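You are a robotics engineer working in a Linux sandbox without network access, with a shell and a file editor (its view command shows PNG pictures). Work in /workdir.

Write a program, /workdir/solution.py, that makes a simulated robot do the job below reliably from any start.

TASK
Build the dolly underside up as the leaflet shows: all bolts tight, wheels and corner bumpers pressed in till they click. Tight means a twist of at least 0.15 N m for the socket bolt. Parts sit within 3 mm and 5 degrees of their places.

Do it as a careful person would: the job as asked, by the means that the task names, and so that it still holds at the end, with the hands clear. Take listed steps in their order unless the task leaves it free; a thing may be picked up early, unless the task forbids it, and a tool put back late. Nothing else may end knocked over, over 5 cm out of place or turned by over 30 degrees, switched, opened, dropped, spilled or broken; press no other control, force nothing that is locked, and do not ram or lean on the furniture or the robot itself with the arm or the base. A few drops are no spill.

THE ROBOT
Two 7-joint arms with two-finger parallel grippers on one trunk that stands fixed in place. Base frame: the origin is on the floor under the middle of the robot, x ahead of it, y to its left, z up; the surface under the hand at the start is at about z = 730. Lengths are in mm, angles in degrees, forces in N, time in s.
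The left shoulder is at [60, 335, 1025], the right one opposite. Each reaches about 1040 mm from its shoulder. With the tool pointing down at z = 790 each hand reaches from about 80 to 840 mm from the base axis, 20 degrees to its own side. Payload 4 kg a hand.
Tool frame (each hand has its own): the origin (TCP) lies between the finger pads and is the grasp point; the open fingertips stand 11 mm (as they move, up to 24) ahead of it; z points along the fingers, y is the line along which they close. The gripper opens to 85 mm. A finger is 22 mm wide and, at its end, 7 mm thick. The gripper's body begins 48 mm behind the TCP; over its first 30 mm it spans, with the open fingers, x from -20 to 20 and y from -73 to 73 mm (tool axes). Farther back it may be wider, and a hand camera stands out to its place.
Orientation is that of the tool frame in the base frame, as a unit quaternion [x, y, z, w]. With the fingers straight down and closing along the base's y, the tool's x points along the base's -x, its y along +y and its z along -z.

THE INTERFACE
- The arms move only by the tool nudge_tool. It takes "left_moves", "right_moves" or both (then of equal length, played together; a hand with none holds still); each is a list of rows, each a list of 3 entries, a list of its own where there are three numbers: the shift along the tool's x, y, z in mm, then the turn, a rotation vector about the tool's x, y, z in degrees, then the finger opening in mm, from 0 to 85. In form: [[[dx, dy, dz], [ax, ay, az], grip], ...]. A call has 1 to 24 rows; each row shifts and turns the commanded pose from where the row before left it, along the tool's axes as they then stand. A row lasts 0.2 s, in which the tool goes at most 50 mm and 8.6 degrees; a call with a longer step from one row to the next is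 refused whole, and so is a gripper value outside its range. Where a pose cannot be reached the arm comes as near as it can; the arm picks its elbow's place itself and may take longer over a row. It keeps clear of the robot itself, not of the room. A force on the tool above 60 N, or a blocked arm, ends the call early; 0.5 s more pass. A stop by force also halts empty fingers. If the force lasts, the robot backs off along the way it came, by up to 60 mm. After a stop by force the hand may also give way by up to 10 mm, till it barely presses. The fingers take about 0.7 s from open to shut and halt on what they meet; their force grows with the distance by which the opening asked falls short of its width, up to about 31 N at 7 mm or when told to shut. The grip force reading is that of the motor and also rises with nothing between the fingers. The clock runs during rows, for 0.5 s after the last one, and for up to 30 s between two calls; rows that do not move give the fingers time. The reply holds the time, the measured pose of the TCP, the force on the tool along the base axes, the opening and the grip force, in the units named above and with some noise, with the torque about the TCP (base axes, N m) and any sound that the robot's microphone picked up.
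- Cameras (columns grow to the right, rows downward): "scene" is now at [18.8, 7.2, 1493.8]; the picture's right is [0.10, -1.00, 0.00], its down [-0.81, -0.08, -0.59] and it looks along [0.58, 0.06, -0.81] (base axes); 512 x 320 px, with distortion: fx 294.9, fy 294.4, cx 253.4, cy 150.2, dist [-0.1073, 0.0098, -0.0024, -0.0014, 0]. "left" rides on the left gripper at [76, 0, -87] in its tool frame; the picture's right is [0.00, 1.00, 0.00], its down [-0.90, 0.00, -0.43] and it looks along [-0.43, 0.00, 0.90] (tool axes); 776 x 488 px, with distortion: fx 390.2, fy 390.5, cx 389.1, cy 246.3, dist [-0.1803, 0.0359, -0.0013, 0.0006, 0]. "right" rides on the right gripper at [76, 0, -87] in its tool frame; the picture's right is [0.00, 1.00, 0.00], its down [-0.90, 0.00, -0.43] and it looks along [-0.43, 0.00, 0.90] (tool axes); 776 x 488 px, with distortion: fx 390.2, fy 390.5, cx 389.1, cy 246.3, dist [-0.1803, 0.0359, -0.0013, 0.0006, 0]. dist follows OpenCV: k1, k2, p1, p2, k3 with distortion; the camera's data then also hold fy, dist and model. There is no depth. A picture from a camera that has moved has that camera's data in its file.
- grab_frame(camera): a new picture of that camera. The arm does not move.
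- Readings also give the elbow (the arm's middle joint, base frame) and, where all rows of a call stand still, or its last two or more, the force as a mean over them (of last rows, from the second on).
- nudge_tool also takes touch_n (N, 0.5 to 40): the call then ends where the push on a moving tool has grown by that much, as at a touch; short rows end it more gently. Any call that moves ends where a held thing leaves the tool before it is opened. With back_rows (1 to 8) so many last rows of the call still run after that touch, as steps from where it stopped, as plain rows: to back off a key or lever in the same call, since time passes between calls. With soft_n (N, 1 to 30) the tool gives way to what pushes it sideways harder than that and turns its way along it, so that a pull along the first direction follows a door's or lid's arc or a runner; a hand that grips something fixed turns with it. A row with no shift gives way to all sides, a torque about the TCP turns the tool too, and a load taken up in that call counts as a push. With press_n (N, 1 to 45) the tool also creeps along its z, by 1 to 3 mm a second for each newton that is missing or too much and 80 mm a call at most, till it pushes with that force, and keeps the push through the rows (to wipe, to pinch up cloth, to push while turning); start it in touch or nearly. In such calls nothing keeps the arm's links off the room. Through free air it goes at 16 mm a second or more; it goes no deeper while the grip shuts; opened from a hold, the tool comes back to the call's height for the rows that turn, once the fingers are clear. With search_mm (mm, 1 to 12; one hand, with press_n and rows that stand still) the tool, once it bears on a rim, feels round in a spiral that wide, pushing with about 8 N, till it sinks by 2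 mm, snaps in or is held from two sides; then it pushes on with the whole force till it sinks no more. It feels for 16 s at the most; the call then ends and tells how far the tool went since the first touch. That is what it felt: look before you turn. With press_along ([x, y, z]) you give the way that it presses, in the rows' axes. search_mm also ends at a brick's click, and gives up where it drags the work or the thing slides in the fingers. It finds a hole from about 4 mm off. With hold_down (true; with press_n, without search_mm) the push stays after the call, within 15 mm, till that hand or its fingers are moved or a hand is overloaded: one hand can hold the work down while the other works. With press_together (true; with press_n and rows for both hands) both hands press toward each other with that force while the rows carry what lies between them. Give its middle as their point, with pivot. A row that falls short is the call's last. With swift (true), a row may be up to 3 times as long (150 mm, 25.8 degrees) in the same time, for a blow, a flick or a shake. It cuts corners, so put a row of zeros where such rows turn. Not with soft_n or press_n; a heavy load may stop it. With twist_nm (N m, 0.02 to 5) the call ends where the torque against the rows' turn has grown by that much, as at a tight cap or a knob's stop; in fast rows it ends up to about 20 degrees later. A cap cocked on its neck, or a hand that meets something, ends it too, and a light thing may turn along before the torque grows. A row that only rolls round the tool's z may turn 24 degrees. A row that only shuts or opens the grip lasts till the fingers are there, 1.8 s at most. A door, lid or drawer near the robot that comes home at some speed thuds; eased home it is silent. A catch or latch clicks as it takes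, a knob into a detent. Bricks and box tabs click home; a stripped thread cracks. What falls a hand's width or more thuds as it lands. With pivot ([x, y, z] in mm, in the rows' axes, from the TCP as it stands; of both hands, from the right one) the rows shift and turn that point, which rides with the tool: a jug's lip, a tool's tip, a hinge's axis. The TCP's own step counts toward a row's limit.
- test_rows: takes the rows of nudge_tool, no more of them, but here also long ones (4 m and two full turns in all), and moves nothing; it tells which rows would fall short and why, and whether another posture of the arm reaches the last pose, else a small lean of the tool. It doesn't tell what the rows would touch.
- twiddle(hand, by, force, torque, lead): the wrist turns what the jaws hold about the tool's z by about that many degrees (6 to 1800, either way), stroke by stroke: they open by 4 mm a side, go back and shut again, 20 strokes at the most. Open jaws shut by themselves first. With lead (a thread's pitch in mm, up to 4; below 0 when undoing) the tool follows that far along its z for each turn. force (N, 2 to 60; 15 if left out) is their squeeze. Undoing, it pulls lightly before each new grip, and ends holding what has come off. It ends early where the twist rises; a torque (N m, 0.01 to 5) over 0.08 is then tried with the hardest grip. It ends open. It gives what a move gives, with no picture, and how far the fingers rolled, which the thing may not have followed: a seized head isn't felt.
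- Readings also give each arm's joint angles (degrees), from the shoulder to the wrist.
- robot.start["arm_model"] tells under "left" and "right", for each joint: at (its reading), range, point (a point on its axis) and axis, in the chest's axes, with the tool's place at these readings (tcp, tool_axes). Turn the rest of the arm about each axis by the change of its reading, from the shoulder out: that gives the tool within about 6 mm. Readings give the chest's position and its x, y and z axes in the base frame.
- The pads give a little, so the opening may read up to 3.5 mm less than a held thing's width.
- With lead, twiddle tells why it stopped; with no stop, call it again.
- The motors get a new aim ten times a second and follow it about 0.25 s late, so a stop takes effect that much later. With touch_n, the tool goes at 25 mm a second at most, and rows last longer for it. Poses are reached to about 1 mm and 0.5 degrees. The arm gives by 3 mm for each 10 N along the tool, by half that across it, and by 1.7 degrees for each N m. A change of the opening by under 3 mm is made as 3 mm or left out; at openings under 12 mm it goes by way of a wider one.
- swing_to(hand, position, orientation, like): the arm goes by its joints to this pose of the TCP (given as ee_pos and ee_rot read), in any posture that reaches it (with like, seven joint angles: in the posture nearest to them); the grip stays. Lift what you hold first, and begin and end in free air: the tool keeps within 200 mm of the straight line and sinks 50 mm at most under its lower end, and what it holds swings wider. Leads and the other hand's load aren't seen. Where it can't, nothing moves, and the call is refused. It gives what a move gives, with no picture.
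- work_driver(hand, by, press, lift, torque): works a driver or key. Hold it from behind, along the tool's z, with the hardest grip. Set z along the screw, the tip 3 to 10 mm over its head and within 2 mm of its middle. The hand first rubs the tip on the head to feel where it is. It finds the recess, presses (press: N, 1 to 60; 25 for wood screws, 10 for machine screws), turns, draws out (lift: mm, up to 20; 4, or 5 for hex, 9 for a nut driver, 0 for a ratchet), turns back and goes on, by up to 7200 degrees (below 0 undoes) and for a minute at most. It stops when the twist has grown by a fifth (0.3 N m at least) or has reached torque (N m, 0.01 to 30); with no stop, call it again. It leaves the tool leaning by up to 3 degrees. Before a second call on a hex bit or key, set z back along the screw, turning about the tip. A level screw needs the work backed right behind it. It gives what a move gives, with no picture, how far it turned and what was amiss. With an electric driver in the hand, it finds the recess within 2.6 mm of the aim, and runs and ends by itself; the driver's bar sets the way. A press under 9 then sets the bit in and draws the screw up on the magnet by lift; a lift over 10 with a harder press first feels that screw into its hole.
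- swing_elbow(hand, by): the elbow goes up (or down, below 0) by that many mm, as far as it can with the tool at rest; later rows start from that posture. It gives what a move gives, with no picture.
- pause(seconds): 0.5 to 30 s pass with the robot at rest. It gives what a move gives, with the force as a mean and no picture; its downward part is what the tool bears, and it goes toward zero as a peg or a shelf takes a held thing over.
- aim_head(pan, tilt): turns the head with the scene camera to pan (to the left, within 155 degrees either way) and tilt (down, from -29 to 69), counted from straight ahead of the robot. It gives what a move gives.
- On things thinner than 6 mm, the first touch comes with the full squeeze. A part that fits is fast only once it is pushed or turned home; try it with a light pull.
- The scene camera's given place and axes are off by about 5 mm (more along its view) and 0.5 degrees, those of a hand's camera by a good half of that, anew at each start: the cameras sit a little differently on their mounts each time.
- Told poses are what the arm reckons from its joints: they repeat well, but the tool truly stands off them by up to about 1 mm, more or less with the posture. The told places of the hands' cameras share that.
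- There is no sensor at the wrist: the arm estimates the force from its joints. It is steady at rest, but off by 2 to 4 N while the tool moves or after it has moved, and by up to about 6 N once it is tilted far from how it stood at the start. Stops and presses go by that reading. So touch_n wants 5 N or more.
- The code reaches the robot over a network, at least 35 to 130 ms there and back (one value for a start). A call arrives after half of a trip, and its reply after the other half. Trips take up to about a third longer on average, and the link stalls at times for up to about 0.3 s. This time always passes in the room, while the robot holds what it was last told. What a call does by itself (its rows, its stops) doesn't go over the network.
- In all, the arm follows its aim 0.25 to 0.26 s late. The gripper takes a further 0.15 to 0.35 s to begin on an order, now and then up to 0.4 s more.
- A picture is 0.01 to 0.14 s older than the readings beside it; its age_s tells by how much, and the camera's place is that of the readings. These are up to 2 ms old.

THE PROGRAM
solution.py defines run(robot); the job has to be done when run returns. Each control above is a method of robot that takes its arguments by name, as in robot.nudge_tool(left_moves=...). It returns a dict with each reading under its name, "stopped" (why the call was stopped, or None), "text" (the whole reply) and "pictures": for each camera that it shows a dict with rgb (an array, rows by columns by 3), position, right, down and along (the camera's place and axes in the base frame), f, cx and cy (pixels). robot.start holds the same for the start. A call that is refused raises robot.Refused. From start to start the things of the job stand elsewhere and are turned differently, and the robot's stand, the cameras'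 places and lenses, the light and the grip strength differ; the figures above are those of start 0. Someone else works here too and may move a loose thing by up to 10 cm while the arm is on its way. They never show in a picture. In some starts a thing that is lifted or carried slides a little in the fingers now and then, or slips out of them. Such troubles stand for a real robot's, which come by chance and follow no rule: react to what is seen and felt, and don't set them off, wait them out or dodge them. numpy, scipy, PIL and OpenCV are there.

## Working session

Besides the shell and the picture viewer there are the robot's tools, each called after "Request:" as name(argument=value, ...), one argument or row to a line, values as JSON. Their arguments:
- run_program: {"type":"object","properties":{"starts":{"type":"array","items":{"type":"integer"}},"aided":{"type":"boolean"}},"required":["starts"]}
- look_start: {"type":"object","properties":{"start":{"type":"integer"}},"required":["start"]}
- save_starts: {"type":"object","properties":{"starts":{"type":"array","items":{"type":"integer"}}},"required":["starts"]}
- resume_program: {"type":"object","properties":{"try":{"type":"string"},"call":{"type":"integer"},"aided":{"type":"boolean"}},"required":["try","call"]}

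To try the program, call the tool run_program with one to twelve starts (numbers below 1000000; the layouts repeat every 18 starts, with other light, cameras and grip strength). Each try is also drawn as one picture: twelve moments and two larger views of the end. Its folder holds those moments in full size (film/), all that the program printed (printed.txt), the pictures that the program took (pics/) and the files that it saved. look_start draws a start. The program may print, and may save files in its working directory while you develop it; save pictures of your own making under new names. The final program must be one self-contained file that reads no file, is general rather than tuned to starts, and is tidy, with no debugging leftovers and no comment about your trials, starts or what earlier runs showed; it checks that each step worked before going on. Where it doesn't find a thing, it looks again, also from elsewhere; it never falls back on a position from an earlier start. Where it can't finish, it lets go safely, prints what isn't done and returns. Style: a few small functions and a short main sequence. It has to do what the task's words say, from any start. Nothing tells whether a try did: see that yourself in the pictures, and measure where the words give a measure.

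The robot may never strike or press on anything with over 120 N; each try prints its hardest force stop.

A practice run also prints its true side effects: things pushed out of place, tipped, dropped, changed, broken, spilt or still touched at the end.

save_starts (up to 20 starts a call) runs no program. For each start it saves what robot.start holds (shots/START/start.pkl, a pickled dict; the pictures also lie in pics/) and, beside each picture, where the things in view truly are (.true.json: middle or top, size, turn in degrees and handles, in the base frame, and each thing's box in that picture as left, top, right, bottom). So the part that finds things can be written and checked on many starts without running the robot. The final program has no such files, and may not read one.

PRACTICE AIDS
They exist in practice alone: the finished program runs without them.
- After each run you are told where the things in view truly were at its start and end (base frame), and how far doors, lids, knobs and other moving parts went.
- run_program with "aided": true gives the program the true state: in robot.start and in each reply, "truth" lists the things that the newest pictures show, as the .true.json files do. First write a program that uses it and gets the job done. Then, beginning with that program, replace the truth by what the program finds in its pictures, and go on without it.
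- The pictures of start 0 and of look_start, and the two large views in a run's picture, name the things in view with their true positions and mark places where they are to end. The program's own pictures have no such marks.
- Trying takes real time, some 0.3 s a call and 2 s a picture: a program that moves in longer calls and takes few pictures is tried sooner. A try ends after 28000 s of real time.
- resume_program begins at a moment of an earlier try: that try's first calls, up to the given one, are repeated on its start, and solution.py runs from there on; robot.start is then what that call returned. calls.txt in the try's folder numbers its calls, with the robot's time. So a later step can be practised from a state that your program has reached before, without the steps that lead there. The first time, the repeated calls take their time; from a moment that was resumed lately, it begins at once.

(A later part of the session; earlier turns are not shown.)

Request:
run_program(
  starts=[54,55,56,57,58,59,60,61,62,63,64,65],
  aided=false,
)

```text
start 54: the program ran to its end; ended at 1738 s after 730 calls; force stops 0; side effects: none; picture: runs/026_start54/film.png
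truly, at the start (base frame, mm): castor fork middle [415.0, 92.0, 764.0], turned 24.0 degrees; castor fork middle [373.0, 207.0, 764.0], turned -92.0 degrees; castor fork middle [680.0, 336.0, 764.0], turned -165.0 degrees; castor fork middle [773.0, 322.0, 752.0], turned 87.0 degrees; socket bolt middle [510.0, -406.0, 741.0], turned -141.0 degrees; castor wheel middle [692.0, 465.0, 759.0], turned 12.0 degrees; corner bumper middle [385.0, -217.0, 750.0], turned 158.0 degrees; socket bolt middle [503.0, -329.0, 747.0], turned 99.0 degrees; castor wheel middle [518.0, 484.0, 759.0], turned 113.0 degrees; corner bumper middle [382.0, -31.0, 750.0], turned -9.0 degrees; socket bolt middle [399.0, -311.0, 747.0], turned 3.0 degrees; castor wheel middle [449.0, 289.0, 759.0], turned 3.0 degrees; corner bumper middle [608.0, -296.0, 750.0], turned 159.0 degrees; socket bolt middle [443.0, -220.0, 747.0], turned 39.0 degrees; castor wheel middle [374.0, 294.0, 759.0], turned -54.0 degrees; corner bumper middle [394.0, -130.0, 750.0], turned 83.0 degrees
truly, at the end (base frame, mm): castor fork middle [645.0, -36.0, 777.0], turned 90.0 degrees; castor fork middle [528.0, -36.0, 777.0], turned 90.0 degrees; castor fork middle [645.0, 136.0, 777.0], turned -90.0 degrees; castor fork middle [529.0, 135.0, 777.0], turned -90.0 degrees; socket bolt middle [528.0, 109.0, 756.0], turned -50.0 degrees; castor wheel middle [529.0, 154.0, 789.0], turned 90.0 degrees; corner bumper middle [684.0, 193.0, 768.0], turned 7.0 degrees; castor wheel middle [645.0, -55.0, 789.0], turned 90.0 degrees; corner bumper middle [488.0, -93.0, 768.0], turned -151.0 degrees; castor wheel middle [528.0, -55.0, 789.0], turned -90.0 degrees; corner bumper middle [684.0, -93.0, 768.0], turned 116.0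 degrees; castor wheel middle [645.0, 155.0, 789.0], turned 90.0 degrees; corner bumper middle [488.0, 193.0, 768.0], turned 146.0 degrees
The dolly is built.
clock 1738 calls 730 cpu 135 real 3461

start 55: the program ran to its end; ended at 2173 s after 960 calls; force stops 0; side effects: none; picture: runs/026_start55/film.png
truly, at the start (base frame, mm): castor fork middle [499.0, 390.0, 764.0], turned -35.0 degrees; castor fork middle [483.0, 499.0, 764.0], turned -95.0 degrees; castor fork middle [856.0, 374.0, 752.0], turned -92.0 degrees; castor fork middle [716.0, 321.0, 764.0], turned -130.0 degrees; socket bolt middle [546.0, -201.0, 747.0], turned -22.0 degrees; castor wheel middle [469.0, 291.0, 759.0], turned -72.0 degrees; corner bumper middle [486.0, -67.0, 750.0], turned 117.0 degrees; socket bolt middle [493.0, 115.0, 747.0], turned 118.0 degrees; castor wheel middle [638.0, 523.0, 759.0], turned 49.0 degrees; corner bumper middle [647.0, -261.0, 750.0], turned 24.0 degrees; socket bolt middle [476.0, -225.0, 747.0], turned 69.0 degrees; castor wheel middle [530.0, 217.0, 759.0], turned 77.0 degrees; corner bumper middle [682.0, -328.0, 750.0], turned 178.0 degrees; socket bolt middle [511.0, 144.0, 747.0], turned -39.0 degrees; castor wheel middle [840.0, 525.0, 749.0], turned -156.0 degrees; corner bumper middle [486.0, -1.0, 750.0], turned 62.0 degrees
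truly, at the end (base frame, mm): castor fork middle [629.0, 14.0, 777.0], turned 90.0 degrees; castor fork middle [745.0, 186.0, 777.0], turned -90.0 degrees; castor fork middle [628.0, 186.0, 777.0], turned -90.0 degrees; castor fork middle [744.0, 14.0, 777.0], turned 90.0 degrees; socket bolt middle [744.0, 41.0, 756.0], turned 150.0 degrees; castor wheel middle [744.0, -5.0, 789.0], turned -90.0 degrees; corner bumper middle [784.0, 243.0, 768.0], turned 90.0 degrees; castor wheel middle [628.0, 205.0, 789.0], turned -92.0 degrees; corner bumper middle [588.0, -43.0, 768.0], turned -51.0 degrees; castor wheel middle [745.0, 205.0, 789.0], turned -90.0 degrees; corner bumper middle [588.0, 243.0, 768.0], turned 78.0 degrees; socket bolt middle [744.0, 159.0, 756.0], turned -133.0 degrees; castor wheel middle [629.0, -5.0, 789.0], turned 89.0 degrees; corner bumper middle [784.0, -43.0, 768.0], turned 16.0 degrees
fork at corner (-1, 1): stopped in row 5 (left hand): the held thing left the tool; the commanded pose is now the measured one
bolt at corner (1, 1): stopped in row 10 (left hand): the held thing left the tool; the commanded pose is now the measured one
wheel at corner (1, -1): the wheel is not where it was
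The dolly is built.
clock 2173 calls 960 cpu 204 real 4140

start 56: the program ran to its end; ended at 1983 s after 873 calls; force stops 0; side effects: none; picture: runs/026_start56/film.png
truly, at the start (base frame, mm): castor fork middle [523.0, 422.0, 764.0], turned -118.0 degrees; castor fork middle [825.0, 530.0, 764.0], turned 111.0 degrees; castor fork middle [698.0, 366.0, 764.0], turned -96.0 degrees; castor fork middle [790.0, 335.0, 764.0], turned 31.0 degrees; socket bolt middle [545.0, 27.0, 747.0], turned 3.0 degrees; castor wheel middle [482.0, 198.0, 759.0], turned -37.0 degrees; corner bumper middle [508.0, -237.0, 750.0], turned -20.0 degrees; socket bolt middle [634.0, -140.0, 747.0], turned 100.0 degrees; castor wheel middle [722.0, 561.0, 749.0], turned 98.0 degrees; corner bumper middle [485.0, -70.0, 750.0], turned 148.0 degrees; socket bolt middle [532.0, -144.0, 747.0], turned 164.0 degrees; castor wheel middle [588.0, 328.0, 759.0], turned 72.0 degrees; corner bumper middle [607.0, -196.0, 750.0], turned -144.0 degrees; socket bolt middle [541.0, 157.0, 747.0], turned 75.0 degrees; castor wheel middle [548.0, 519.0, 759.0], turned -14.0 degrees; corner bumper middle [494.0, -295.0, 750.0], turned 10.0 degrees
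truly, at the end (base frame, mm): castor fork middle [745.0, 186.0, 777.0], turned -90.0 degrees; castor fork middle [629.0, 185.0, 777.0], turned -90.0 degrees; castor fork middle [744.0, 14.0, 777.0], turned 90.0 degrees; castor fork middle [629.0, 14.0, 777.0], turned 90.0 degrees; castor wheel middle [744.0, -5.0, 789.0], turned 90.0 degrees; corner bumper middle [588.0, -43.0, 768.0], turned 29.0 degrees; socket bolt middle [628.0, 159.0, 756.0], turned 147.0 degrees; castor wheel middle [745.0, 205.0, 789.0], turned -89.0 degrees; corner bumper middle [784.0, -43.0, 768.0], turned 74.0 degrees; castor wheel middle [629.0, -5.0, 789.0], turned -89.0 degrees; corner bumper middle [784.0, 243.0, 768.0], turned -89.0 degrees; castor wheel middle [629.0, 204.0, 789.0], turned -90.0 degrees; corner bumper middle [588.0, 243.0, 768.0], turned -1.0 degrees
bolt at corner (1, 1): the bolt is not in its hole
The dolly is built.
clock 1983 calls 873 cpu 302 real 3922

start 57: the program ran to its end; ended at 2398 s after 1330 calls; force stops 0; side effects: none; picture: runs/026_start57/film.png
truly, at the start (base frame, mm): castor fork middle [364.0, -29.0, 764.0], turned 143.0 degrees; castor fork middle [393.0, 255.0, 764.0], turned -32.0 degrees; castor fork middle [632.0, 223.0, 764.0], turned 14.0 degrees; castor fork middle [642.0, 300.0, 764.0], turned 165.0 degrees; socket bolt middle [358.0, -108.0, 747.0], turned 43.0 degrees; castor wheel middle [340.0, 460.0, 749.0], turned -16.0 degrees; corner bumper middle [381.0, -455.0, 748.0], turned 119.0 degrees; socket bolt middle [374.0, -386.0, 747.0], turned 98.0 degrees; castor wheel middle [442.0, 462.0, 754.0], turned 107.0 degrees; corner bumper middle [366.0, -322.0, 750.0], turned 101.0 degrees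; socket bolt middle [348.0, 61.0, 747.0], turned 175.0 degrees; castor wheel middle [548.0, 460.0, 749.0], turned 93.0 degrees; corner bumper middle [589.0, -434.0, 750.0], turned -51.0 degrees; socket bolt middle [345.0, -274.0, 747.0], turned 175.0 degrees; castor wheel middle [690.0, 416.0, 749.0], turned -2.0 degrees; corner bumper middle [518.0, -403.0, 750.0], turned -132.0 degrees
truly, at the end (base frame, mm): castor fork middle [594.0, -87.0, 777.0], turned 90.0 degrees; castor fork middle [478.0, 85.0, 777.0], turned -90.0 degrees; castor fork middle [593.0, 85.0, 777.0], turned -90.0 degrees; castor fork middle [478.0, -87.0, 777.0], turned 90.0 degrees; socket bolt middle [478.0, -60.0, 756.0], turned 66.0 degrees; castor wheel middle [478.0, 104.0, 789.0], turned -90.0 degrees; corner bumper middle [519.0, -290.0, 750.0], turned 101.0 degrees; socket bolt middle [478.0, 58.0, 756.0], turned -111.0 degrees; castor wheel middle [594.0, -106.0, 789.0], turned -90.0 degrees; corner bumper middle [366.0, -322.0, 750.0], turned 101.0 degrees; socket bolt middle [594.0, 58.0, 756.0], turned -158.0 degrees; castor wheel middle [593.0, 104.0, 789.0], turned 168.0 degrees; corner bumper middle [360.0, 120.0, 750.0], turned -48.0 degrees; socket bolt middle [594.0, -60.0, 756.0], turned 36.0 degrees; castor wheel middle [479.0, -106.0, 789.0], turned 88.0 degrees; corner bumper middle [390.0, 199.0, 750.0], turned -137.0 degrees
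fork at corner (1, -1): stopped in row 9 (right hand): the held thing left the tool; the commanded pose is now the measured one
wheel at corner (1, -1): stopped in row 7 (left hand): the held thing left the tool; the commanded pose is now the measured one
bumper at corner (1, -1): it found no way there; nothing moved
bumper at corner (1, -1): it found no way there; nothing moved
bumper at corner (1, -1): it found no way there; nothing moved
bumper at corner (1, -1): it found no way there; nothing moved
bumper at corner (1, -1): it found no way there; nothing moved
bumper at corner (1, -1): it found no way there; nothing moved
bumper at corner (1, -1): it found no way there; nothing moved
bumper at corner (1, -1): it found no way there; nothing moved
Not done: bumper at corner (1, -1), bumper at corner (1, 1), bumper at corner (-1, -1), bumper at corner (-1, 1)
clock 2398 calls 1330 cpu 259 real 4384

start 58: the program ran to its end; ended at 2000 s after 825 calls; force stops 0; side effects: none; picture: runs/026_start58/film.png
truly, at the start (base frame, mm): castor fork middle [343.0, 407.0, 764.0], turned 88.0 degrees; castor fork middle [466.0, 370.0, 764.0], turned -61.0 degrees; castor fork middle [548.0, 416.0, 764.0], turned -96.0 degrees; castor fork middle [662.0, 467.0, 764.0], turned 9.0 degrees; socket bolt middle [352.0, -163.0, 747.0], turned -12.0 degrees; castor wheel middle [329.0, 295.0, 759.0], turned 82.0 degrees; corner bumper middle [501.0, -235.0, 750.0], turned -43.0 degrees; socket bolt middle [583.0, -215.0, 747.0], turned 107.0 degrees; castor wheel middle [522.0, 610.0, 749.0], turned 88.0 degrees; corner bumper middle [512.0, -137.0, 750.0], turned -173.0 degrees; socket bolt middle [399.0, 8.0, 747.0], turned 86.0 degrees; castor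 wheel middle [324.0, 539.0, 759.0], turned -25.0 degrees; corner bumper middle [366.0, -230.0, 750.0], turned 103.0 degrees; socket bolt middle [404.0, 202.0, 747.0], turned 107.0 degrees; castor wheel middle [648.0, 546.0, 759.0], turned -136.0 degrees; corner bumper middle [438.0, -305.0, 748.0], turned -160.0 degrees
truly, at the end (base frame, mm): castor fork middle [479.0, 236.0, 777.0], turned -90.0 degrees; castor fork middle [477.0, 64.0, 777.0], turned 90.0 degrees; castor fork middle [594.0, 63.0, 777.0], turned 90.0 degrees; castor fork middle [594.0, 235.0, 777.0], turned -90.0 degrees; castor wheel middle [594.0, 254.0, 789.0], turned -91.0 degrees; corner bumper middle [438.0, 7.0, 768.0], turned -120.0 degrees; socket bolt middle [594.0, 209.0, 756.0], turned 179.0 degrees; castor wheel middle [594.0, 44.0, 789.0], turned 88.0 degrees; corner bumper middle [634.0, 292.0, 768.0], turned 121.0 degrees; castor wheel middle [477.0, 45.0, 789.0], turned -91.0 degrees; corner bumper middle [634.0, 6.0, 768.0], turned 35.0 degrees; castor wheel middle [479.0, 255.0, 789.0], turned -90.0 degrees; corner bumper middle [438.0, 293.0, 768.0], turned 89.0 degrees
bolt at corner (-1, 1): the part did not come up
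The dolly is built.
clock 2000 calls 825 cpu 185 real 3740

start 59: the program ran to its end; ended at 1683 s after 709 calls; force stops 0; side effects: none; picture: runs/026_start59/film.png
truly, at the start (base frame, mm): castor fork middle [441.0, 219.0, 764.0], turned 72.0 degrees; castor fork middle [368.0, 52.0, 764.0], turned 6.0 degrees; castor fork middle [736.0, 266.0, 752.0], turned -18.0 degrees; castor fork middle [631.0, 266.0, 764.0], turned -86.0 degrees; socket bolt middle [550.0, -427.0, 747.0], turned 65.0 degrees; castor wheel middle [524.0, 267.0, 759.0], turned -114.0 degrees; corner bumper middle [388.0, -259.0, 750.0], turned -13.0 degrees; socket bolt middle [464.0, -356.0, 747.0], turned 50.0 degrees; castor wheel middle [357.0, 200.0, 759.0], turned -78.0 degrees; corner bumper middle [347.0, -103.0, 750.0], turned -175.0 degrees; socket bolt middle [619.0, -361.0, 747.0], turned -5.0 degrees; castor wheel middle [465.0, 386.0, 759.0], turned 116.0 degrees; corner bumper middle [591.0, -432.0, 750.0], turned -4.0 degrees; socket bolt middle [355.0, -388.0, 747.0], turned -8.0 degrees; castor wheel middle [659.0, 444.0, 759.0], turned 40.0 degrees; corner bumper middle [504.0, -419.0, 750.0], turned -107.0 degrees
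truly, at the end (base frame, mm): castor fork middle [478.0, -85.0, 777.0], turned 90.0 degrees; castor fork middle [594.0, -85.0, 777.0], turned 90.0 degrees; castor fork middle [479.0, 86.0, 777.0], turned -90.0 degrees; castor fork middle [595.0, 86.0, 777.0], turned -90.0 degrees; socket bolt middle [478.0, -58.0, 756.0], turned 115.0 degrees; castor wheel middle [595.0, 105.0, 789.0], turned 90.0 degrees; corner bumper middle [438.0, -142.0, 768.0], turned -87.0 degrees; castor wheel middle [479.0, 105.0, 789.0], turned -89.0 degrees; corner bumper middle [634.0, 143.0, 768.0], turned 126.0 degrees; socket bolt middle [594.0, -59.0, 756.0], turned 130.0 degrees; castor wheel middle [478.0, -104.0, 789.0], turned 90.0 degrees; corner bumper middle [634.0, -143.0, 768.0], turned 159.0 degrees; socket bolt middle [478.0, 60.0, 756.0], turned -80.0 degrees; castor wheel middle [594.0, -104.0, 789.0], turned 91.0 degrees; corner bumper middle [438.0, 144.0, 768.0], turned 129.0 degrees; hex key middle [631.0, -235.0, 805.0], turned -90.0 degrees
The dolly is built.
clock 1683 calls 709 cpu 120 real 3337

start 60: the program ran to its end; ended at 1877 s after 788 calls; force stops 0; side effects: none; picture: runs/026_start60/film.png
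truly, at the start (base frame, mm): castor fork middle [465.0, 247.0, 764.0], turned 43.0 degrees; castor fork middle [573.0, 266.0, 764.0], turned -82.0 degrees; castor fork middle [661.0, 241.0, 764.0], turned 98.0 degrees; castor fork middle [771.0, 291.0, 764.0], turned -72.0 degrees; socket bolt middle [467.0, -302.0, 747.0], turned -5.0 degrees; castor wheel middle [470.0, 417.0, 759.0], turned -141.0 degrees; corner bumper middle [469.0, -430.0, 750.0], turned 180.0 degrees; socket bolt middle [431.0, -216.0, 747.0], turned 9.0 degrees; castor wheel middle [700.0, 448.0, 759.0], turned -164.0 degrees; corner bumper middle [509.0, -294.0, 750.0], turned 77.0 degrees; socket bolt middle [406.0, -82.0, 742.0], turned 178.0 degrees; castor wheel middle [590.0, 373.0, 759.0], turned -1.0 degrees; corner bumper middle [622.0, -356.0, 750.0], turned 88.0 degrees; socket bolt middle [430.0, -159.0, 747.0], turned 49.0 degrees; castor wheel middle [606.0, 460.0, 749.0], turned -171.0 degrees; corner bumper middle [459.0, -70.0, 750.0], turned -81.0 degrees
truly, at the end (base frame, mm): castor fork middle [693.0, -86.0, 777.0], turned 90.0 degrees; castor fork middle [578.0, -86.0, 777.0], turned 90.0 degrees; castor fork middle [695.0, 85.0, 777.0], turned -90.0 degrees; castor fork middle [579.0, 86.0, 777.0], turned -90.0 degrees; castor wheel middle [577.0, -105.0, 789.0], turned 90.0 degrees; corner bumper middle [539.0, 144.0, 768.0], turned 94.0 degrees; castor wheel middle [693.0, -105.0, 789.0], turned -89.0 degrees; corner bumper middle [537.0, -142.0, 768.0], turned 91.0 degrees; socket bolt middle [694.0, 59.0, 756.0], turned -50.0 degrees; castor wheel middle [579.0, 105.0, 789.0], turned 89.0 degrees; corner bumper middle [733.0, -144.0, 768.0], turned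 90.0 degrees; castor wheel middle [695.0, 104.0, 789.0], turned -91.0 degrees; corner bumper middle [735.0, 142.0, 768.0], turned -49.0 degrees
bolt at corner (1, -1): the bolt is not in its hole
The dolly is built.
clock 1877 calls 788 cpu 261 real 3766

start 61: the program ran to its end; ended at 1813 s after 763 calls; force stops 1, the hardest at 60 N; side effects: none; picture: runs/026_start61/film.png
truly, at the start (base frame, mm): castor fork middle [351.0, 100.0, 764.0], turned -45.0 degrees; castor fork middle [465.0, 296.0, 764.0], turned 7.0 degrees; castor fork middle [548.0, 366.0, 764.0], turned -96.0 degrees; castor fork middle [636.0, 319.0, 764.0], turned -69.0 degrees; socket bolt middle [387.0, -329.0, 747.0], turned 172.0 degrees; castor wheel middle [410.0, 516.0, 759.0], turned -104.0 degrees; corner bumper middle [357.0, -29.0, 750.0], turned 21.0 degrees; socket bolt middle [424.0, -75.0, 747.0], turned 80.0 degrees; castor wheel middle [460.0, 445.0, 759.0], turned 2.0 degrees; corner bumper middle [438.0, -295.0, 750.0], turned 136.0 degrees; socket bolt middle [503.0, -328.0, 747.0], turned 40.0 degrees; castor wheel middle [690.0, 494.0, 749.0], turned 143.0 degrees; corner bumper middle [333.0, -237.0, 750.0], turned 146.0 degrees; socket bolt middle [582.0, -311.0, 747.0], turned 96.0 degrees; castor wheel middle [344.0, 316.0, 759.0], turned 82.0 degrees; corner bumper middle [324.0, -102.0, 750.0], turned -178.0 degrees
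truly, at the end (base frame, mm): castor fork middle [594.0, 15.0, 777.0], turned 90.0 degrees; castor fork middle [478.0, 186.0, 777.0], turned -90.0 degrees; castor fork middle [594.0, 186.0, 777.0], turned -90.0 degrees; castor fork middle [479.0, 15.0, 777.0], turned 90.0 degrees; socket bolt middle [594.0, 41.0, 756.0], turned 116.0 degrees; castor wheel middle [478.0, -4.0, 789.0], turned 91.0 degrees; corner bumper middle [634.0, -43.0, 768.0], turned -110.0 degrees; socket bolt middle [478.0, 160.0, 756.0], turned -105.0 degrees; castor wheel middle [478.0, 205.0, 789.0], turned 90.0 degrees; corner bumper middle [438.0, 244.0, 768.0], turned -120.0 degrees; socket bolt middle [594.0, 159.0, 756.0], turned -153.0 degrees; castor wheel middle [594.0, 205.0, 789.0], turned -90.0 degrees; corner bumper middle [438.0, -42.0, 768.0], turned 137.0 degrees; socket bolt middle [478.0, 42.0, 756.0], turned 149.0 degrees; castor wheel middle [594.0, -4.0, 789.0], turned 90.0 degrees; corner bumper middle [634.0, 243.0, 768.0], turned -165.0 degrees
bumper at corner (-1, -1): the bumper is not in its seat
The dolly is built.
clock 1813 calls 763 cpu 160 real 3748

start 62: the program ran to its end; ended at 2078 s after 913 calls; force stops 0; side effects: none; picture: runs/026_start62/film.png
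truly, at the start (base frame, mm): castor fork middle [460.0, 327.0, 764.0], turned 2.0 degrees; castor fork middle [440.0, 464.0, 764.0], turned 6.0 degrees; castor fork middle [648.0, 366.0, 764.0], turned -96.0 degrees; castor fork middle [769.0, 365.0, 764.0], turned 33.0 degrees; socket bolt middle [501.0, 91.0, 747.0], turned 166.0 degrees; castor wheel middle [610.0, 546.0, 759.0], turned -170.0 degrees; corner bumper middle [475.0, -68.0, 750.0], turned 79.0 degrees; socket bolt middle [484.0, -309.0, 747.0], turned -85.0 degrees; castor wheel middle [479.0, 202.0, 759.0], turned -53.0 degrees; corner bumper middle [437.0, -233.0, 750.0], turned -154.0 degrees; socket bolt middle [444.0, 138.0, 747.0], turned -6.0 degrees; corner bumper middle [485.0, -153.0, 750.0], turned -176.0 degrees; socket bolt middle [446.0, 97.0, 747.0], turned 140.0 degrees; castor wheel middle [693.0, 544.0, 759.0], turned 98.0 degrees; corner bumper middle [685.0, -319.0, 750.0], turned 180.0 degrees; hex key middle [730.0, -135.0, 805.0], turned -90.0 degrees
truly, at the end (base frame, mm): castor fork middle [579.0, 13.0, 777.0], turned 90.0 degrees; castor fork middle [578.0, 185.0, 777.0], turned -90.0 degrees; castor fork middle [694.0, 14.0, 777.0], turned 90.0 degrees; castor fork middle [694.0, 185.0, 777.0], turned -90.0 degrees; socket bolt middle [578.0, 158.0, 756.0], turned -81.0 degrees; castor wheel middle [694.0, -5.0, 789.0], turned 90.0 degrees; corner bumper middle [734.0, 243.0, 768.0], turned 41.0 degrees; castor wheel middle [578.0, 204.0, 789.0], turned 90.0 degrees; corner bumper middle [538.0, -44.0, 768.0], turned 22.0 degrees; castor wheel middle [579.0, -6.0, 789.0], turned -90.0 degrees; corner bumper middle [538.0, 242.0, 768.0], turned 133.0 degrees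; socket bolt middle [578.0, 40.0, 756.0], turned 35.0 degrees; castor wheel middle [694.0, 204.0, 789.0], turned -89.0 degrees; corner bumper middle [734.0, -43.0, 768.0], turned 15.0 degrees
fork at corner (1, 1): stopped in row 8 (left hand): the held thing left the tool; the commanded pose is now the measured one
wheel at corner (1, -1): stopped in row 11 (left hand): the held thing left the tool; the commanded pose is now the measured one
wheel at corner (1, 1): stopped in row 7 (left hand): the held thing left the tool; the commanded pose is now the measured one
The dolly is built.
clock 2078 calls 913 cpu 217 real 4188

start 63: the program ran to its end; ended at 1774 s after 705 calls; force stops 0; side effects: none; picture: runs/026_start63/film.png
truly, at the start (base frame, mm): castor fork middle [620.0, 334.0, 764.0], turned 44.0 degrees; castor fork middle [471.0, 446.0, 764.0], turned 89.0 degrees; castor fork middle [709.0, 398.0, 764.0], turned -90.0 degrees; castor fork middle [857.0, 375.0, 759.0], turned -10.0 degrees; socket bolt middle [560.0, -287.0, 747.0], turned 62.0 degrees; castor wheel middle [513.0, 560.0, 749.0], turned -155.0 degrees; corner bumper middle [735.0, -334.0, 750.0], turned 8.0 degrees; socket bolt middle [470.0, 159.0, 747.0], turned 6.0 degrees; castor wheel middle [637.0, 560.0, 749.0], turned -113.0 degrees; corner bumper middle [680.0, -300.0, 750.0], turned -13.0 degrees; socket bolt middle [539.0, -177.0, 747.0], turned -72.0 degrees; castor wheel middle [475.0, 294.0, 759.0], turned 45.0 degrees; corner bumper middle [485.0, -211.0, 750.0], turned -101.0 degrees; socket bolt middle [758.0, -281.0, 747.0], turned 121.0 degrees; castor wheel middle [842.0, 454.0, 754.0], turned 108.0 degrees; corner bumper middle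 [488.0, -57.0, 750.0], turned 112.0 degrees
truly, at the end (base frame, mm): castor fork middle [745.0, 185.0, 777.0], turned -90.0 degrees; castor fork middle [744.0, 13.0, 777.0], turned 90.0 degrees; castor fork middle [628.0, 13.0, 777.0], turned 90.0 degrees; castor fork middle [629.0, 185.0, 777.0], turned -90.0 degrees; castor wheel middle [628.0, -6.0, 789.0], turned -90.0 degrees; corner bumper middle [588.0, 243.0, 768.0], turned 38.0 degrees; socket bolt middle [744.0, 158.0, 756.0], turned -169.0 degrees; castor wheel middle [745.0, 204.0, 789.0], turned -89.0 degrees; corner bumper middle [588.0, -43.0, 768.0], turned -72.0 degrees; castor wheel middle [629.0, 204.0, 789.0], turned 90.0 degrees; corner bumper middle [784.0, -44.0, 768.0], turned -31.0 degrees; castor wheel middle [744.0, -6.0, 789.0], turned -90.0 degrees; corner bumper middle [784.0, 242.0, 768.0], turned 48.0 degrees
The dolly is built.
clock 1773 calls 705 cpu 130 real 3477

start 64: the program ran to its end; ended at 1754 s after 699 calls; force stops 0; side effects: none; picture: runs/026_start64/film.png
truly, at the start (base frame, mm): castor fork middle [447.0, 343.0, 764.0], turned -90.0 degrees; castor fork middle [529.0, 336.0, 764.0], turned 97.0 degrees; castor fork middle [647.0, 268.0, 764.0], turned 145.0 degrees; castor fork middle [653.0, 357.0, 764.0], turned -166.0 degrees; socket bolt middle [497.0, -338.0, 747.0], turned -38.0 degrees; castor wheel middle [778.0, 482.0, 759.0], turned 37.0 degrees; corner bumper middle [479.0, -198.0, 750.0], turned -171.0 degrees; socket bolt middle [447.0, -307.0, 747.0], turned 30.0 degrees; castor wheel middle [659.0, 513.0, 753.0], turned 117.0 degrees; corner bumper middle [493.0, -399.0, 750.0], turned -47.0 degrees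; socket bolt middle [462.0, -337.0, 747.0], turned 69.0 degrees; castor wheel middle [588.0, 513.0, 753.0], turned -27.0 degrees; corner bumper middle [667.0, -378.0, 750.0], turned 133.0 degrees; socket bolt middle [602.0, -252.0, 747.0], turned -64.0 degrees; castor wheel middle [757.0, 406.0, 759.0], turned -104.0 degrees; corner bumper middle [471.0, -265.0, 750.0], turned -97.0 degrees
truly, at the end (base frame, mm): castor fork middle [579.0, 136.0, 777.0], turned -90.0 degrees; castor fork middle [695.0, 135.0, 777.0], turned -90.0 degrees; castor fork middle [579.0, -36.0, 777.0], turned 90.0 degrees; castor fork middle [694.0, -36.0, 777.0], turned 90.0 degrees; castor wheel middle [694.0, -55.0, 789.0], turned 90.0 degrees; corner bumper middle [734.0, 193.0, 768.0], turned 148.0 degrees; socket bolt middle [578.0, 109.0, 756.0], turned -123.0 degrees; castor wheel middle [579.0, 155.0, 789.0], turned -90.0 degrees; corner bumper middle [538.0, -93.0, 768.0], turned 77.0 degrees; castor wheel middle [579.0, -55.0, 789.0], turned 90.0 degrees; corner bumper middle [734.0, -93.0, 768.0], turned -34.0 degrees; castor wheel middle [695.0, 154.0, 789.0], turned 90.0 degrees; corner bumper middle [538.0, 193.0, 768.0], turned 18.0 degrees
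The dolly is built.
clock 1754 calls 699 cpu 118 real 3520

start 65: the program ran to its end; ended at 1711 s after 710 calls; force stops 0; side effects: none; picture: runs/026_start65/film.png
truly, at the start (base frame, mm): castor fork middle [340.0, 366.0, 764.0], turned -90.0 degrees; castor fork middle [419.0, 385.0, 764.0], turned -77.0 degrees; castor fork middle [498.0, 366.0, 764.0], turned -96.0 degrees; castor fork middle [582.0, 400.0, 764.0], turned 138.0 degrees; socket bolt middle [347.0, 21.0, 747.0], turned 28.0 degrees; castor wheel middle [279.0, 257.0, 759.0], turned -21.0 degrees; corner bumper middle [342.0, -301.0, 750.0], turned -128.0 degrees; socket bolt middle [282.0, 86.0, 747.0], turned -108.0 degrees; castor wheel middle [335.0, 189.0, 759.0], turned 77.0 degrees; corner bumper middle [490.0, -266.0, 750.0], turned 156.0 degrees; socket bolt middle [311.0, -126.0, 747.0], turned 15.0 degrees; castor wheel middle [284.0, 474.0, 759.0], turned 120.0 degrees; corner bumper middle [296.0, -70.0, 750.0], turned -173.0 degrees; socket bolt middle [283.0, -284.0, 747.0], turned 62.0 degrees; castor wheel middle [454.0, 548.0, 759.0], turned -90.0 degrees; corner bumper middle [302.0, -180.0, 750.0], turned 179.0 degrees
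truly, at the end (base frame, mm): castor fork middle [428.0, 185.0, 777.0], turned -90.0 degrees; castor fork middle [428.0, 14.0, 777.0], turned 90.0 degrees; castor fork middle [544.0, 13.0, 777.0], turned 90.0 degrees; castor fork middle [544.0, 185.0, 777.0], turned -90.0 degrees; castor wheel middle [428.0, -5.0, 789.0], turned 90.0 degrees; corner bumper middle [388.0, 243.0, 768.0], turned -155.0 degrees; socket bolt middle [428.0, 41.0, 756.0], turned 59.0 degrees; castor wheel middle [544.0, 204.0, 789.0], turned -90.0 degrees; corner bumper middle [387.0, -43.0, 768.0], turned 89.0 degrees; castor wheel middle [428.0, 204.0, 789.0], turned 90.0 degrees; corner bumper middle [584.0, 243.0, 768.0], turned 138.0 degrees; socket bolt middle [428.0, 159.0, 756.0], turned -107.0 degrees; castor wheel middle [544.0, -6.0, 789.0], turned 90.0 degrees; corner bumper middle [583.0, -43.0, 768.0], turned -64.0 degrees; hex key middle [580.0, -135.0, 805.0], turned -90.0 degrees
The dolly is built.
clock 1711 calls 710 cpu 140 real 3343
```

```bash
cd /workdir; cat dev/lg.sh; grep -n "REFUSED" runs/026_start57/log.txt | wc -l; grep -n "install bumper" runs/026_start57/log.txt | head -2; n=$(grep -n "install bumper" runs/026_start57/log.txt | head -1 | cut -d: -f1); sed -n "$n,$((n+90))p" runs/026_start57/log.txt | cut -c1-200
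```

```text
#!/bin/bash
# lg.sh RUN lo hi : filtered log between call numbers
awk -v lo=${2:-0} -v hi=${3:-99999} '{n=substr($1,2)+0; if ($1 !~ /^\[/ || (n>=lo && n<=hi)) print}' /workdir/runs/$1/log.txt | grep -vE "identify|> (pick|put_in|take_aim|examine|press_on|click_home|tighten)|< click_home|< take_aim" | sed -E 's/nudge_tool //; s/the (left|right) tool went since the first touch/went/; s/stopped in row [0-9]+ \((left|right) hand\)/stop/; s/  +/ /g; s/\[ /[/g' | cut -c1-${W:-200}
96
305:[706 1702] > install bumper (1,-1)
336:[792 1794] > install bumper (1,-1)
[706 1702] > install bumper (1,-1)
[706 1702]  < choose Plan(right 3.9 at [ 588.1 -432.7  750.4] tilt 3>0 w34 hold [ 0.  0. 20.] to [ 632.4 -142.3  767.8])
[706 1702]  > examine bumper [ 588.1 -432.7  750.4]/3 right [ 587.3 -432.3  770.4] 34
[714 1715]   < identify (1.24,[ 589.  -433.1  750.6]/3)
[714 1715]  < examine [ 589.  -433.1  750.6]/3
[714 1715]  > pick Plan(right 4.5 at [ 589.  -433.1  750.6] tilt 3>0 w34 hold [ 0.  0. 20.] to [ 632.4 -142.3  767.8])
[720 1725]  < pick w 33.2 miss [-0.6  0.  -0.8]
[720 1725]  > put_in Plan(right 4.5 at [ 589.  -433.1  750.6] tilt 3>0 w34 hold [ 0.  0. 20.] to [ 632.4 -142.3  767.8]) bumper (1,-1)
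[720 1725]   > take_aim Plan(right 4.5 at [ 589.  -433.1  750.6] tilt 3>0 w34 hold [ 0.  0. 20.] to [ 632.4 -142.3  767.8]) bumper (1,-1)
[721 1725]    test_rows right hand would fall short: row 8, 9, 10, 11 (row 8: joint 7 at its end (1 is at the shoulder); short by 38.0 mm and 27.0 degrees; another posture of the arm reaches the last 
[723 1727]    REFUSED swing_to it found no way there; nothing moved
[724 1727]    REFUSED swing_to it found no way there; nothing moved
[725 1727]    REFUSED swing_to it found no way there; nothing moved
[726 1727]    REFUSED swing_to it found no way there; nothing moved
[727 1727]    REFUSED swing_to it found no way there; nothing moved
[728 1727]    REFUSED swing_to it found no way there; nothing moved
[729 1727]    REFUSED swing_to it found no way there; nothing moved
[730 1727]    REFUSED swing_to it found no way there; nothing moved
[731 1727]    REFUSED swing_to it found no way there; nothing moved
[732 1727]    REFUSED swing_to it found no way there; nothing moved
[733 1727]    REFUSED swing_to it found no way there; nothing moved
[734 1727]    REFUSED swing_to it found no way there; nothing moved
[734 1727]    TROUBLE it found no way there; nothing moved
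[734 1727] > recover (bumper,(1,-1)) -25
[735 1732]  > lay_down right [359.  120.3 750.3]
[792 1794]  < seated bumper False 2 0.56 [-97.3 142.3  -7.8  -0.   -0.    0.1] 0.56 0.20 0.20 0.17
[792 1794]   < identify (1.10,[359.2 120.2 751. ]/3)
[792 1794]   < identify (1.07,[ 380.7 -457.4  745.9]/37)
[792 1794]   < identify (1.16,[ 517.5 -402.   750.5]/2)
[792 1794]   < identify (1.20,[ 366.1 -321.3  750.9]/3)
[792 1794]  stock bu[ 366.1 -321.3  750.9]/3 bu[ 517.5 -402.   750.5]/2 bu[359.2 120.2 751. ]/3 bu[ 380.7 -457.4  745.9]/37
[792 1794] > install bumper (1,-1)
[792 1794]  < choose Plan(right 4.0 at [359.2 120.2 751. ] tilt 3>0 w34 hold [ 0.  0. 20.] to [ 632.4 -142.3  767.8])
[792 1794]  > examine bumper [359.2 120.2 751. ]/3 right [360.3 119.7 771. ] 34
[798 1810]   < identify (1.28,[358.5 121.1 750.6]/2)
[798 1810]  < examine [358.5 121.1 750.7]/2
[798 1810]  > pick Plan(right 4.5 at [358.5 121.1 750.7] tilt 2>0 w34 hold [ 0.  0. 20.] to [ 632.4 -142.3  767.8])
[804 1820]  < pick w 33.6 miss [-0.1  0.   0.5]
[804 1820]  > put_in Plan(right 4.5 at [358.5 121.1 750.7] tilt 2>0 w34 hold [ 0.  0. 20.] to [ 632.4 -142.3  767.8]) bumper (1,-1)
[804 1820]   > take_aim Plan(right 4.5 at [358.5 121.1 750.7] tilt 2>0 w34 hold [ 0.  0. 20.] to [ 632.4 -142.3  767.8]) bumper (1,-1)
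[805 1820]    test_rows right hand would fall short: row 12, 13, 14, 15, 16 (row 12: joint 7 at its end (1 is at the shoulder); short by 23.0 mm and 13.0 degrees; another posture of the arm reaches th
[807 1823]    REFUSED swing_to it found no way there; nothing moved
[808 1823]    REFUSED swing_to it found no way there; nothing moved
[809 1823]    REFUSED swing_to it found no way there; nothing moved
[810 1823]    REFUSED swing_to it found no way there; nothing moved
[811 1823]    REFUSED swing_to it found no way there; nothing moved
[812 1823]    REFUSED swing_to it found no way there; nothing moved
[813 1823]    REFUSED swing_to it found no way there; nothing moved
[814 1823]    REFUSED swing_to it found no way there; nothing moved
[815 1823]    REFUSED swing_to it found no way there; nothing moved
[816 1823]    REFUSED swing_to it found no way there; nothing moved
[817 1823]    REFUSED swing_to it found no way there; nothing moved
[818 1823]    REFUSED swing_to it found no way there; nothing moved
[818 1823]    TROUBLE it found no way there; nothing moved
[818 1823] > recover (bumper,(1,-1)) 0
[819 1828]  > lay_down right [359.  120.3 750.3]
[876 1886]  < seated bumper False 2 0.54 [-97.2 142.2  -7.8  -0.1  -0.    0.1] 0.54 0.25 0.20 0.19
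[876 1886]   < identify (1.08,[ 380.8 -457.3  746. ]/37)
[876 1886]   < identify (1.14,[ 517.5 -402.1  750.3]/2)
[876 1886]   < identify (1.20,[ 365.8 -321.3  750.7]/3)
[876 1886]   < identify (1.10,[360.1 120.  750.7]/2)
[876 1886]  stock bu[ 365.8 -321.3  750.7]/3 bu[ 517.5 -402.1  750.3]/2 bu[360.1 120.  750.7]/2 bu[ 380.8 -457.3  746. ]/37
[876 1886] > install bumper (1,-1)
[876 1886]  < choose Plan(right 4.1 at [ 517.5 -402.1  750.3] tilt 2>0 w34 hold [ 0.  0. 20.] to [ 632.4 -142.3  767.8])
[876 1886]  > examine bumper [ 517.5 -402.1  750.3]/2 right [ 517.  -401.8  770.3] 34
[882 1902]   < identify (1.27,[ 517.7 -402.   750.7]/3)
[882 1902]  < examine [ 517.7 -402.   750.6]/3
[882 1902]  > pick Plan(right 4.4 at [ 517.7 -402.   750.6] tilt 3>0 w34 hold [ 0.  0. 20.] to [ 632.4 -142.3  767.8])
[888 1912]  < pick w 33.2 miss [-0.1  0.  -0.3]
[888 1912]  > put_in Plan(right 4.4 at [ 517.7 -402.   750.6] tilt 3>0 w34 hold [ 0.  0. 20.] to [ 632.4 -142.3  767.8]) bumper (1,-1)
[888 1912]   > take_aim Plan(right 4.4 at [ 517.7 -402.   750.6] tilt 3>0 w34 hold [ 0.  0. 20.] to [ 632.4 -142.3  767.8]) bumper (1,-1)
[889 1912]    test_rows right hand would fall short: row 8, 9, 10, 11 (row 8: joint 7 at its end (1 is at the shoulder); short by 32.0 mm and 27.0 degrees; another posture of the arm reaches the last 
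[891 1914]    REFUSED swing_to it found no way there; nothing moved
[892 1914]    REFUSED swing_to it found no way there; nothing moved
[893 1914]    REFUSED swing_to it found no way there; nothing moved
[894 1914]    REFUSED swing_to it found no way there; nothing moved
[895 1914]    REFUSED swing_to it found no way there; nothing moved
[896 1914]    REFUSED swing_to it found no way there; nothing moved
[897 1914]    REFUSED swing_to it found no way there; nothing moved
[898 1914]    REFUSED swing_to it found no way there; nothing moved
[899 1914]    REFUSED swing_to it found no way there; nothing moved
[900 1914]    REFUSED swing_to it found no way there; nothing moved
[901 1914]    REFUSED swing_to it found no way there; nothing moved
[902 1914]    REFUSED swing_to it found no way there; nothing moved
[902 1914]    TROUBLE it found no way there; nothing moved
[902 1914] > recover (bumper,(1,-1)) 25
[903 1918]  > lay_down right [388.9 200.4 750.2]
[960 1981]  < seated bumper False 2 0.49 [-97.3 142.1  -7.8  -0.1  -0.    0.1] 0.49 0.23 0.19 0.18
[960 1981]   < identify (1.17,[ 380.9 -457.   746. ]/34)
[960 1981]   < identify (1.16,[390.1 199.3 751. ]/4)
[960 1981]   < identify (1.23,[ 365.7 -321.4  750.4]/1)
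```

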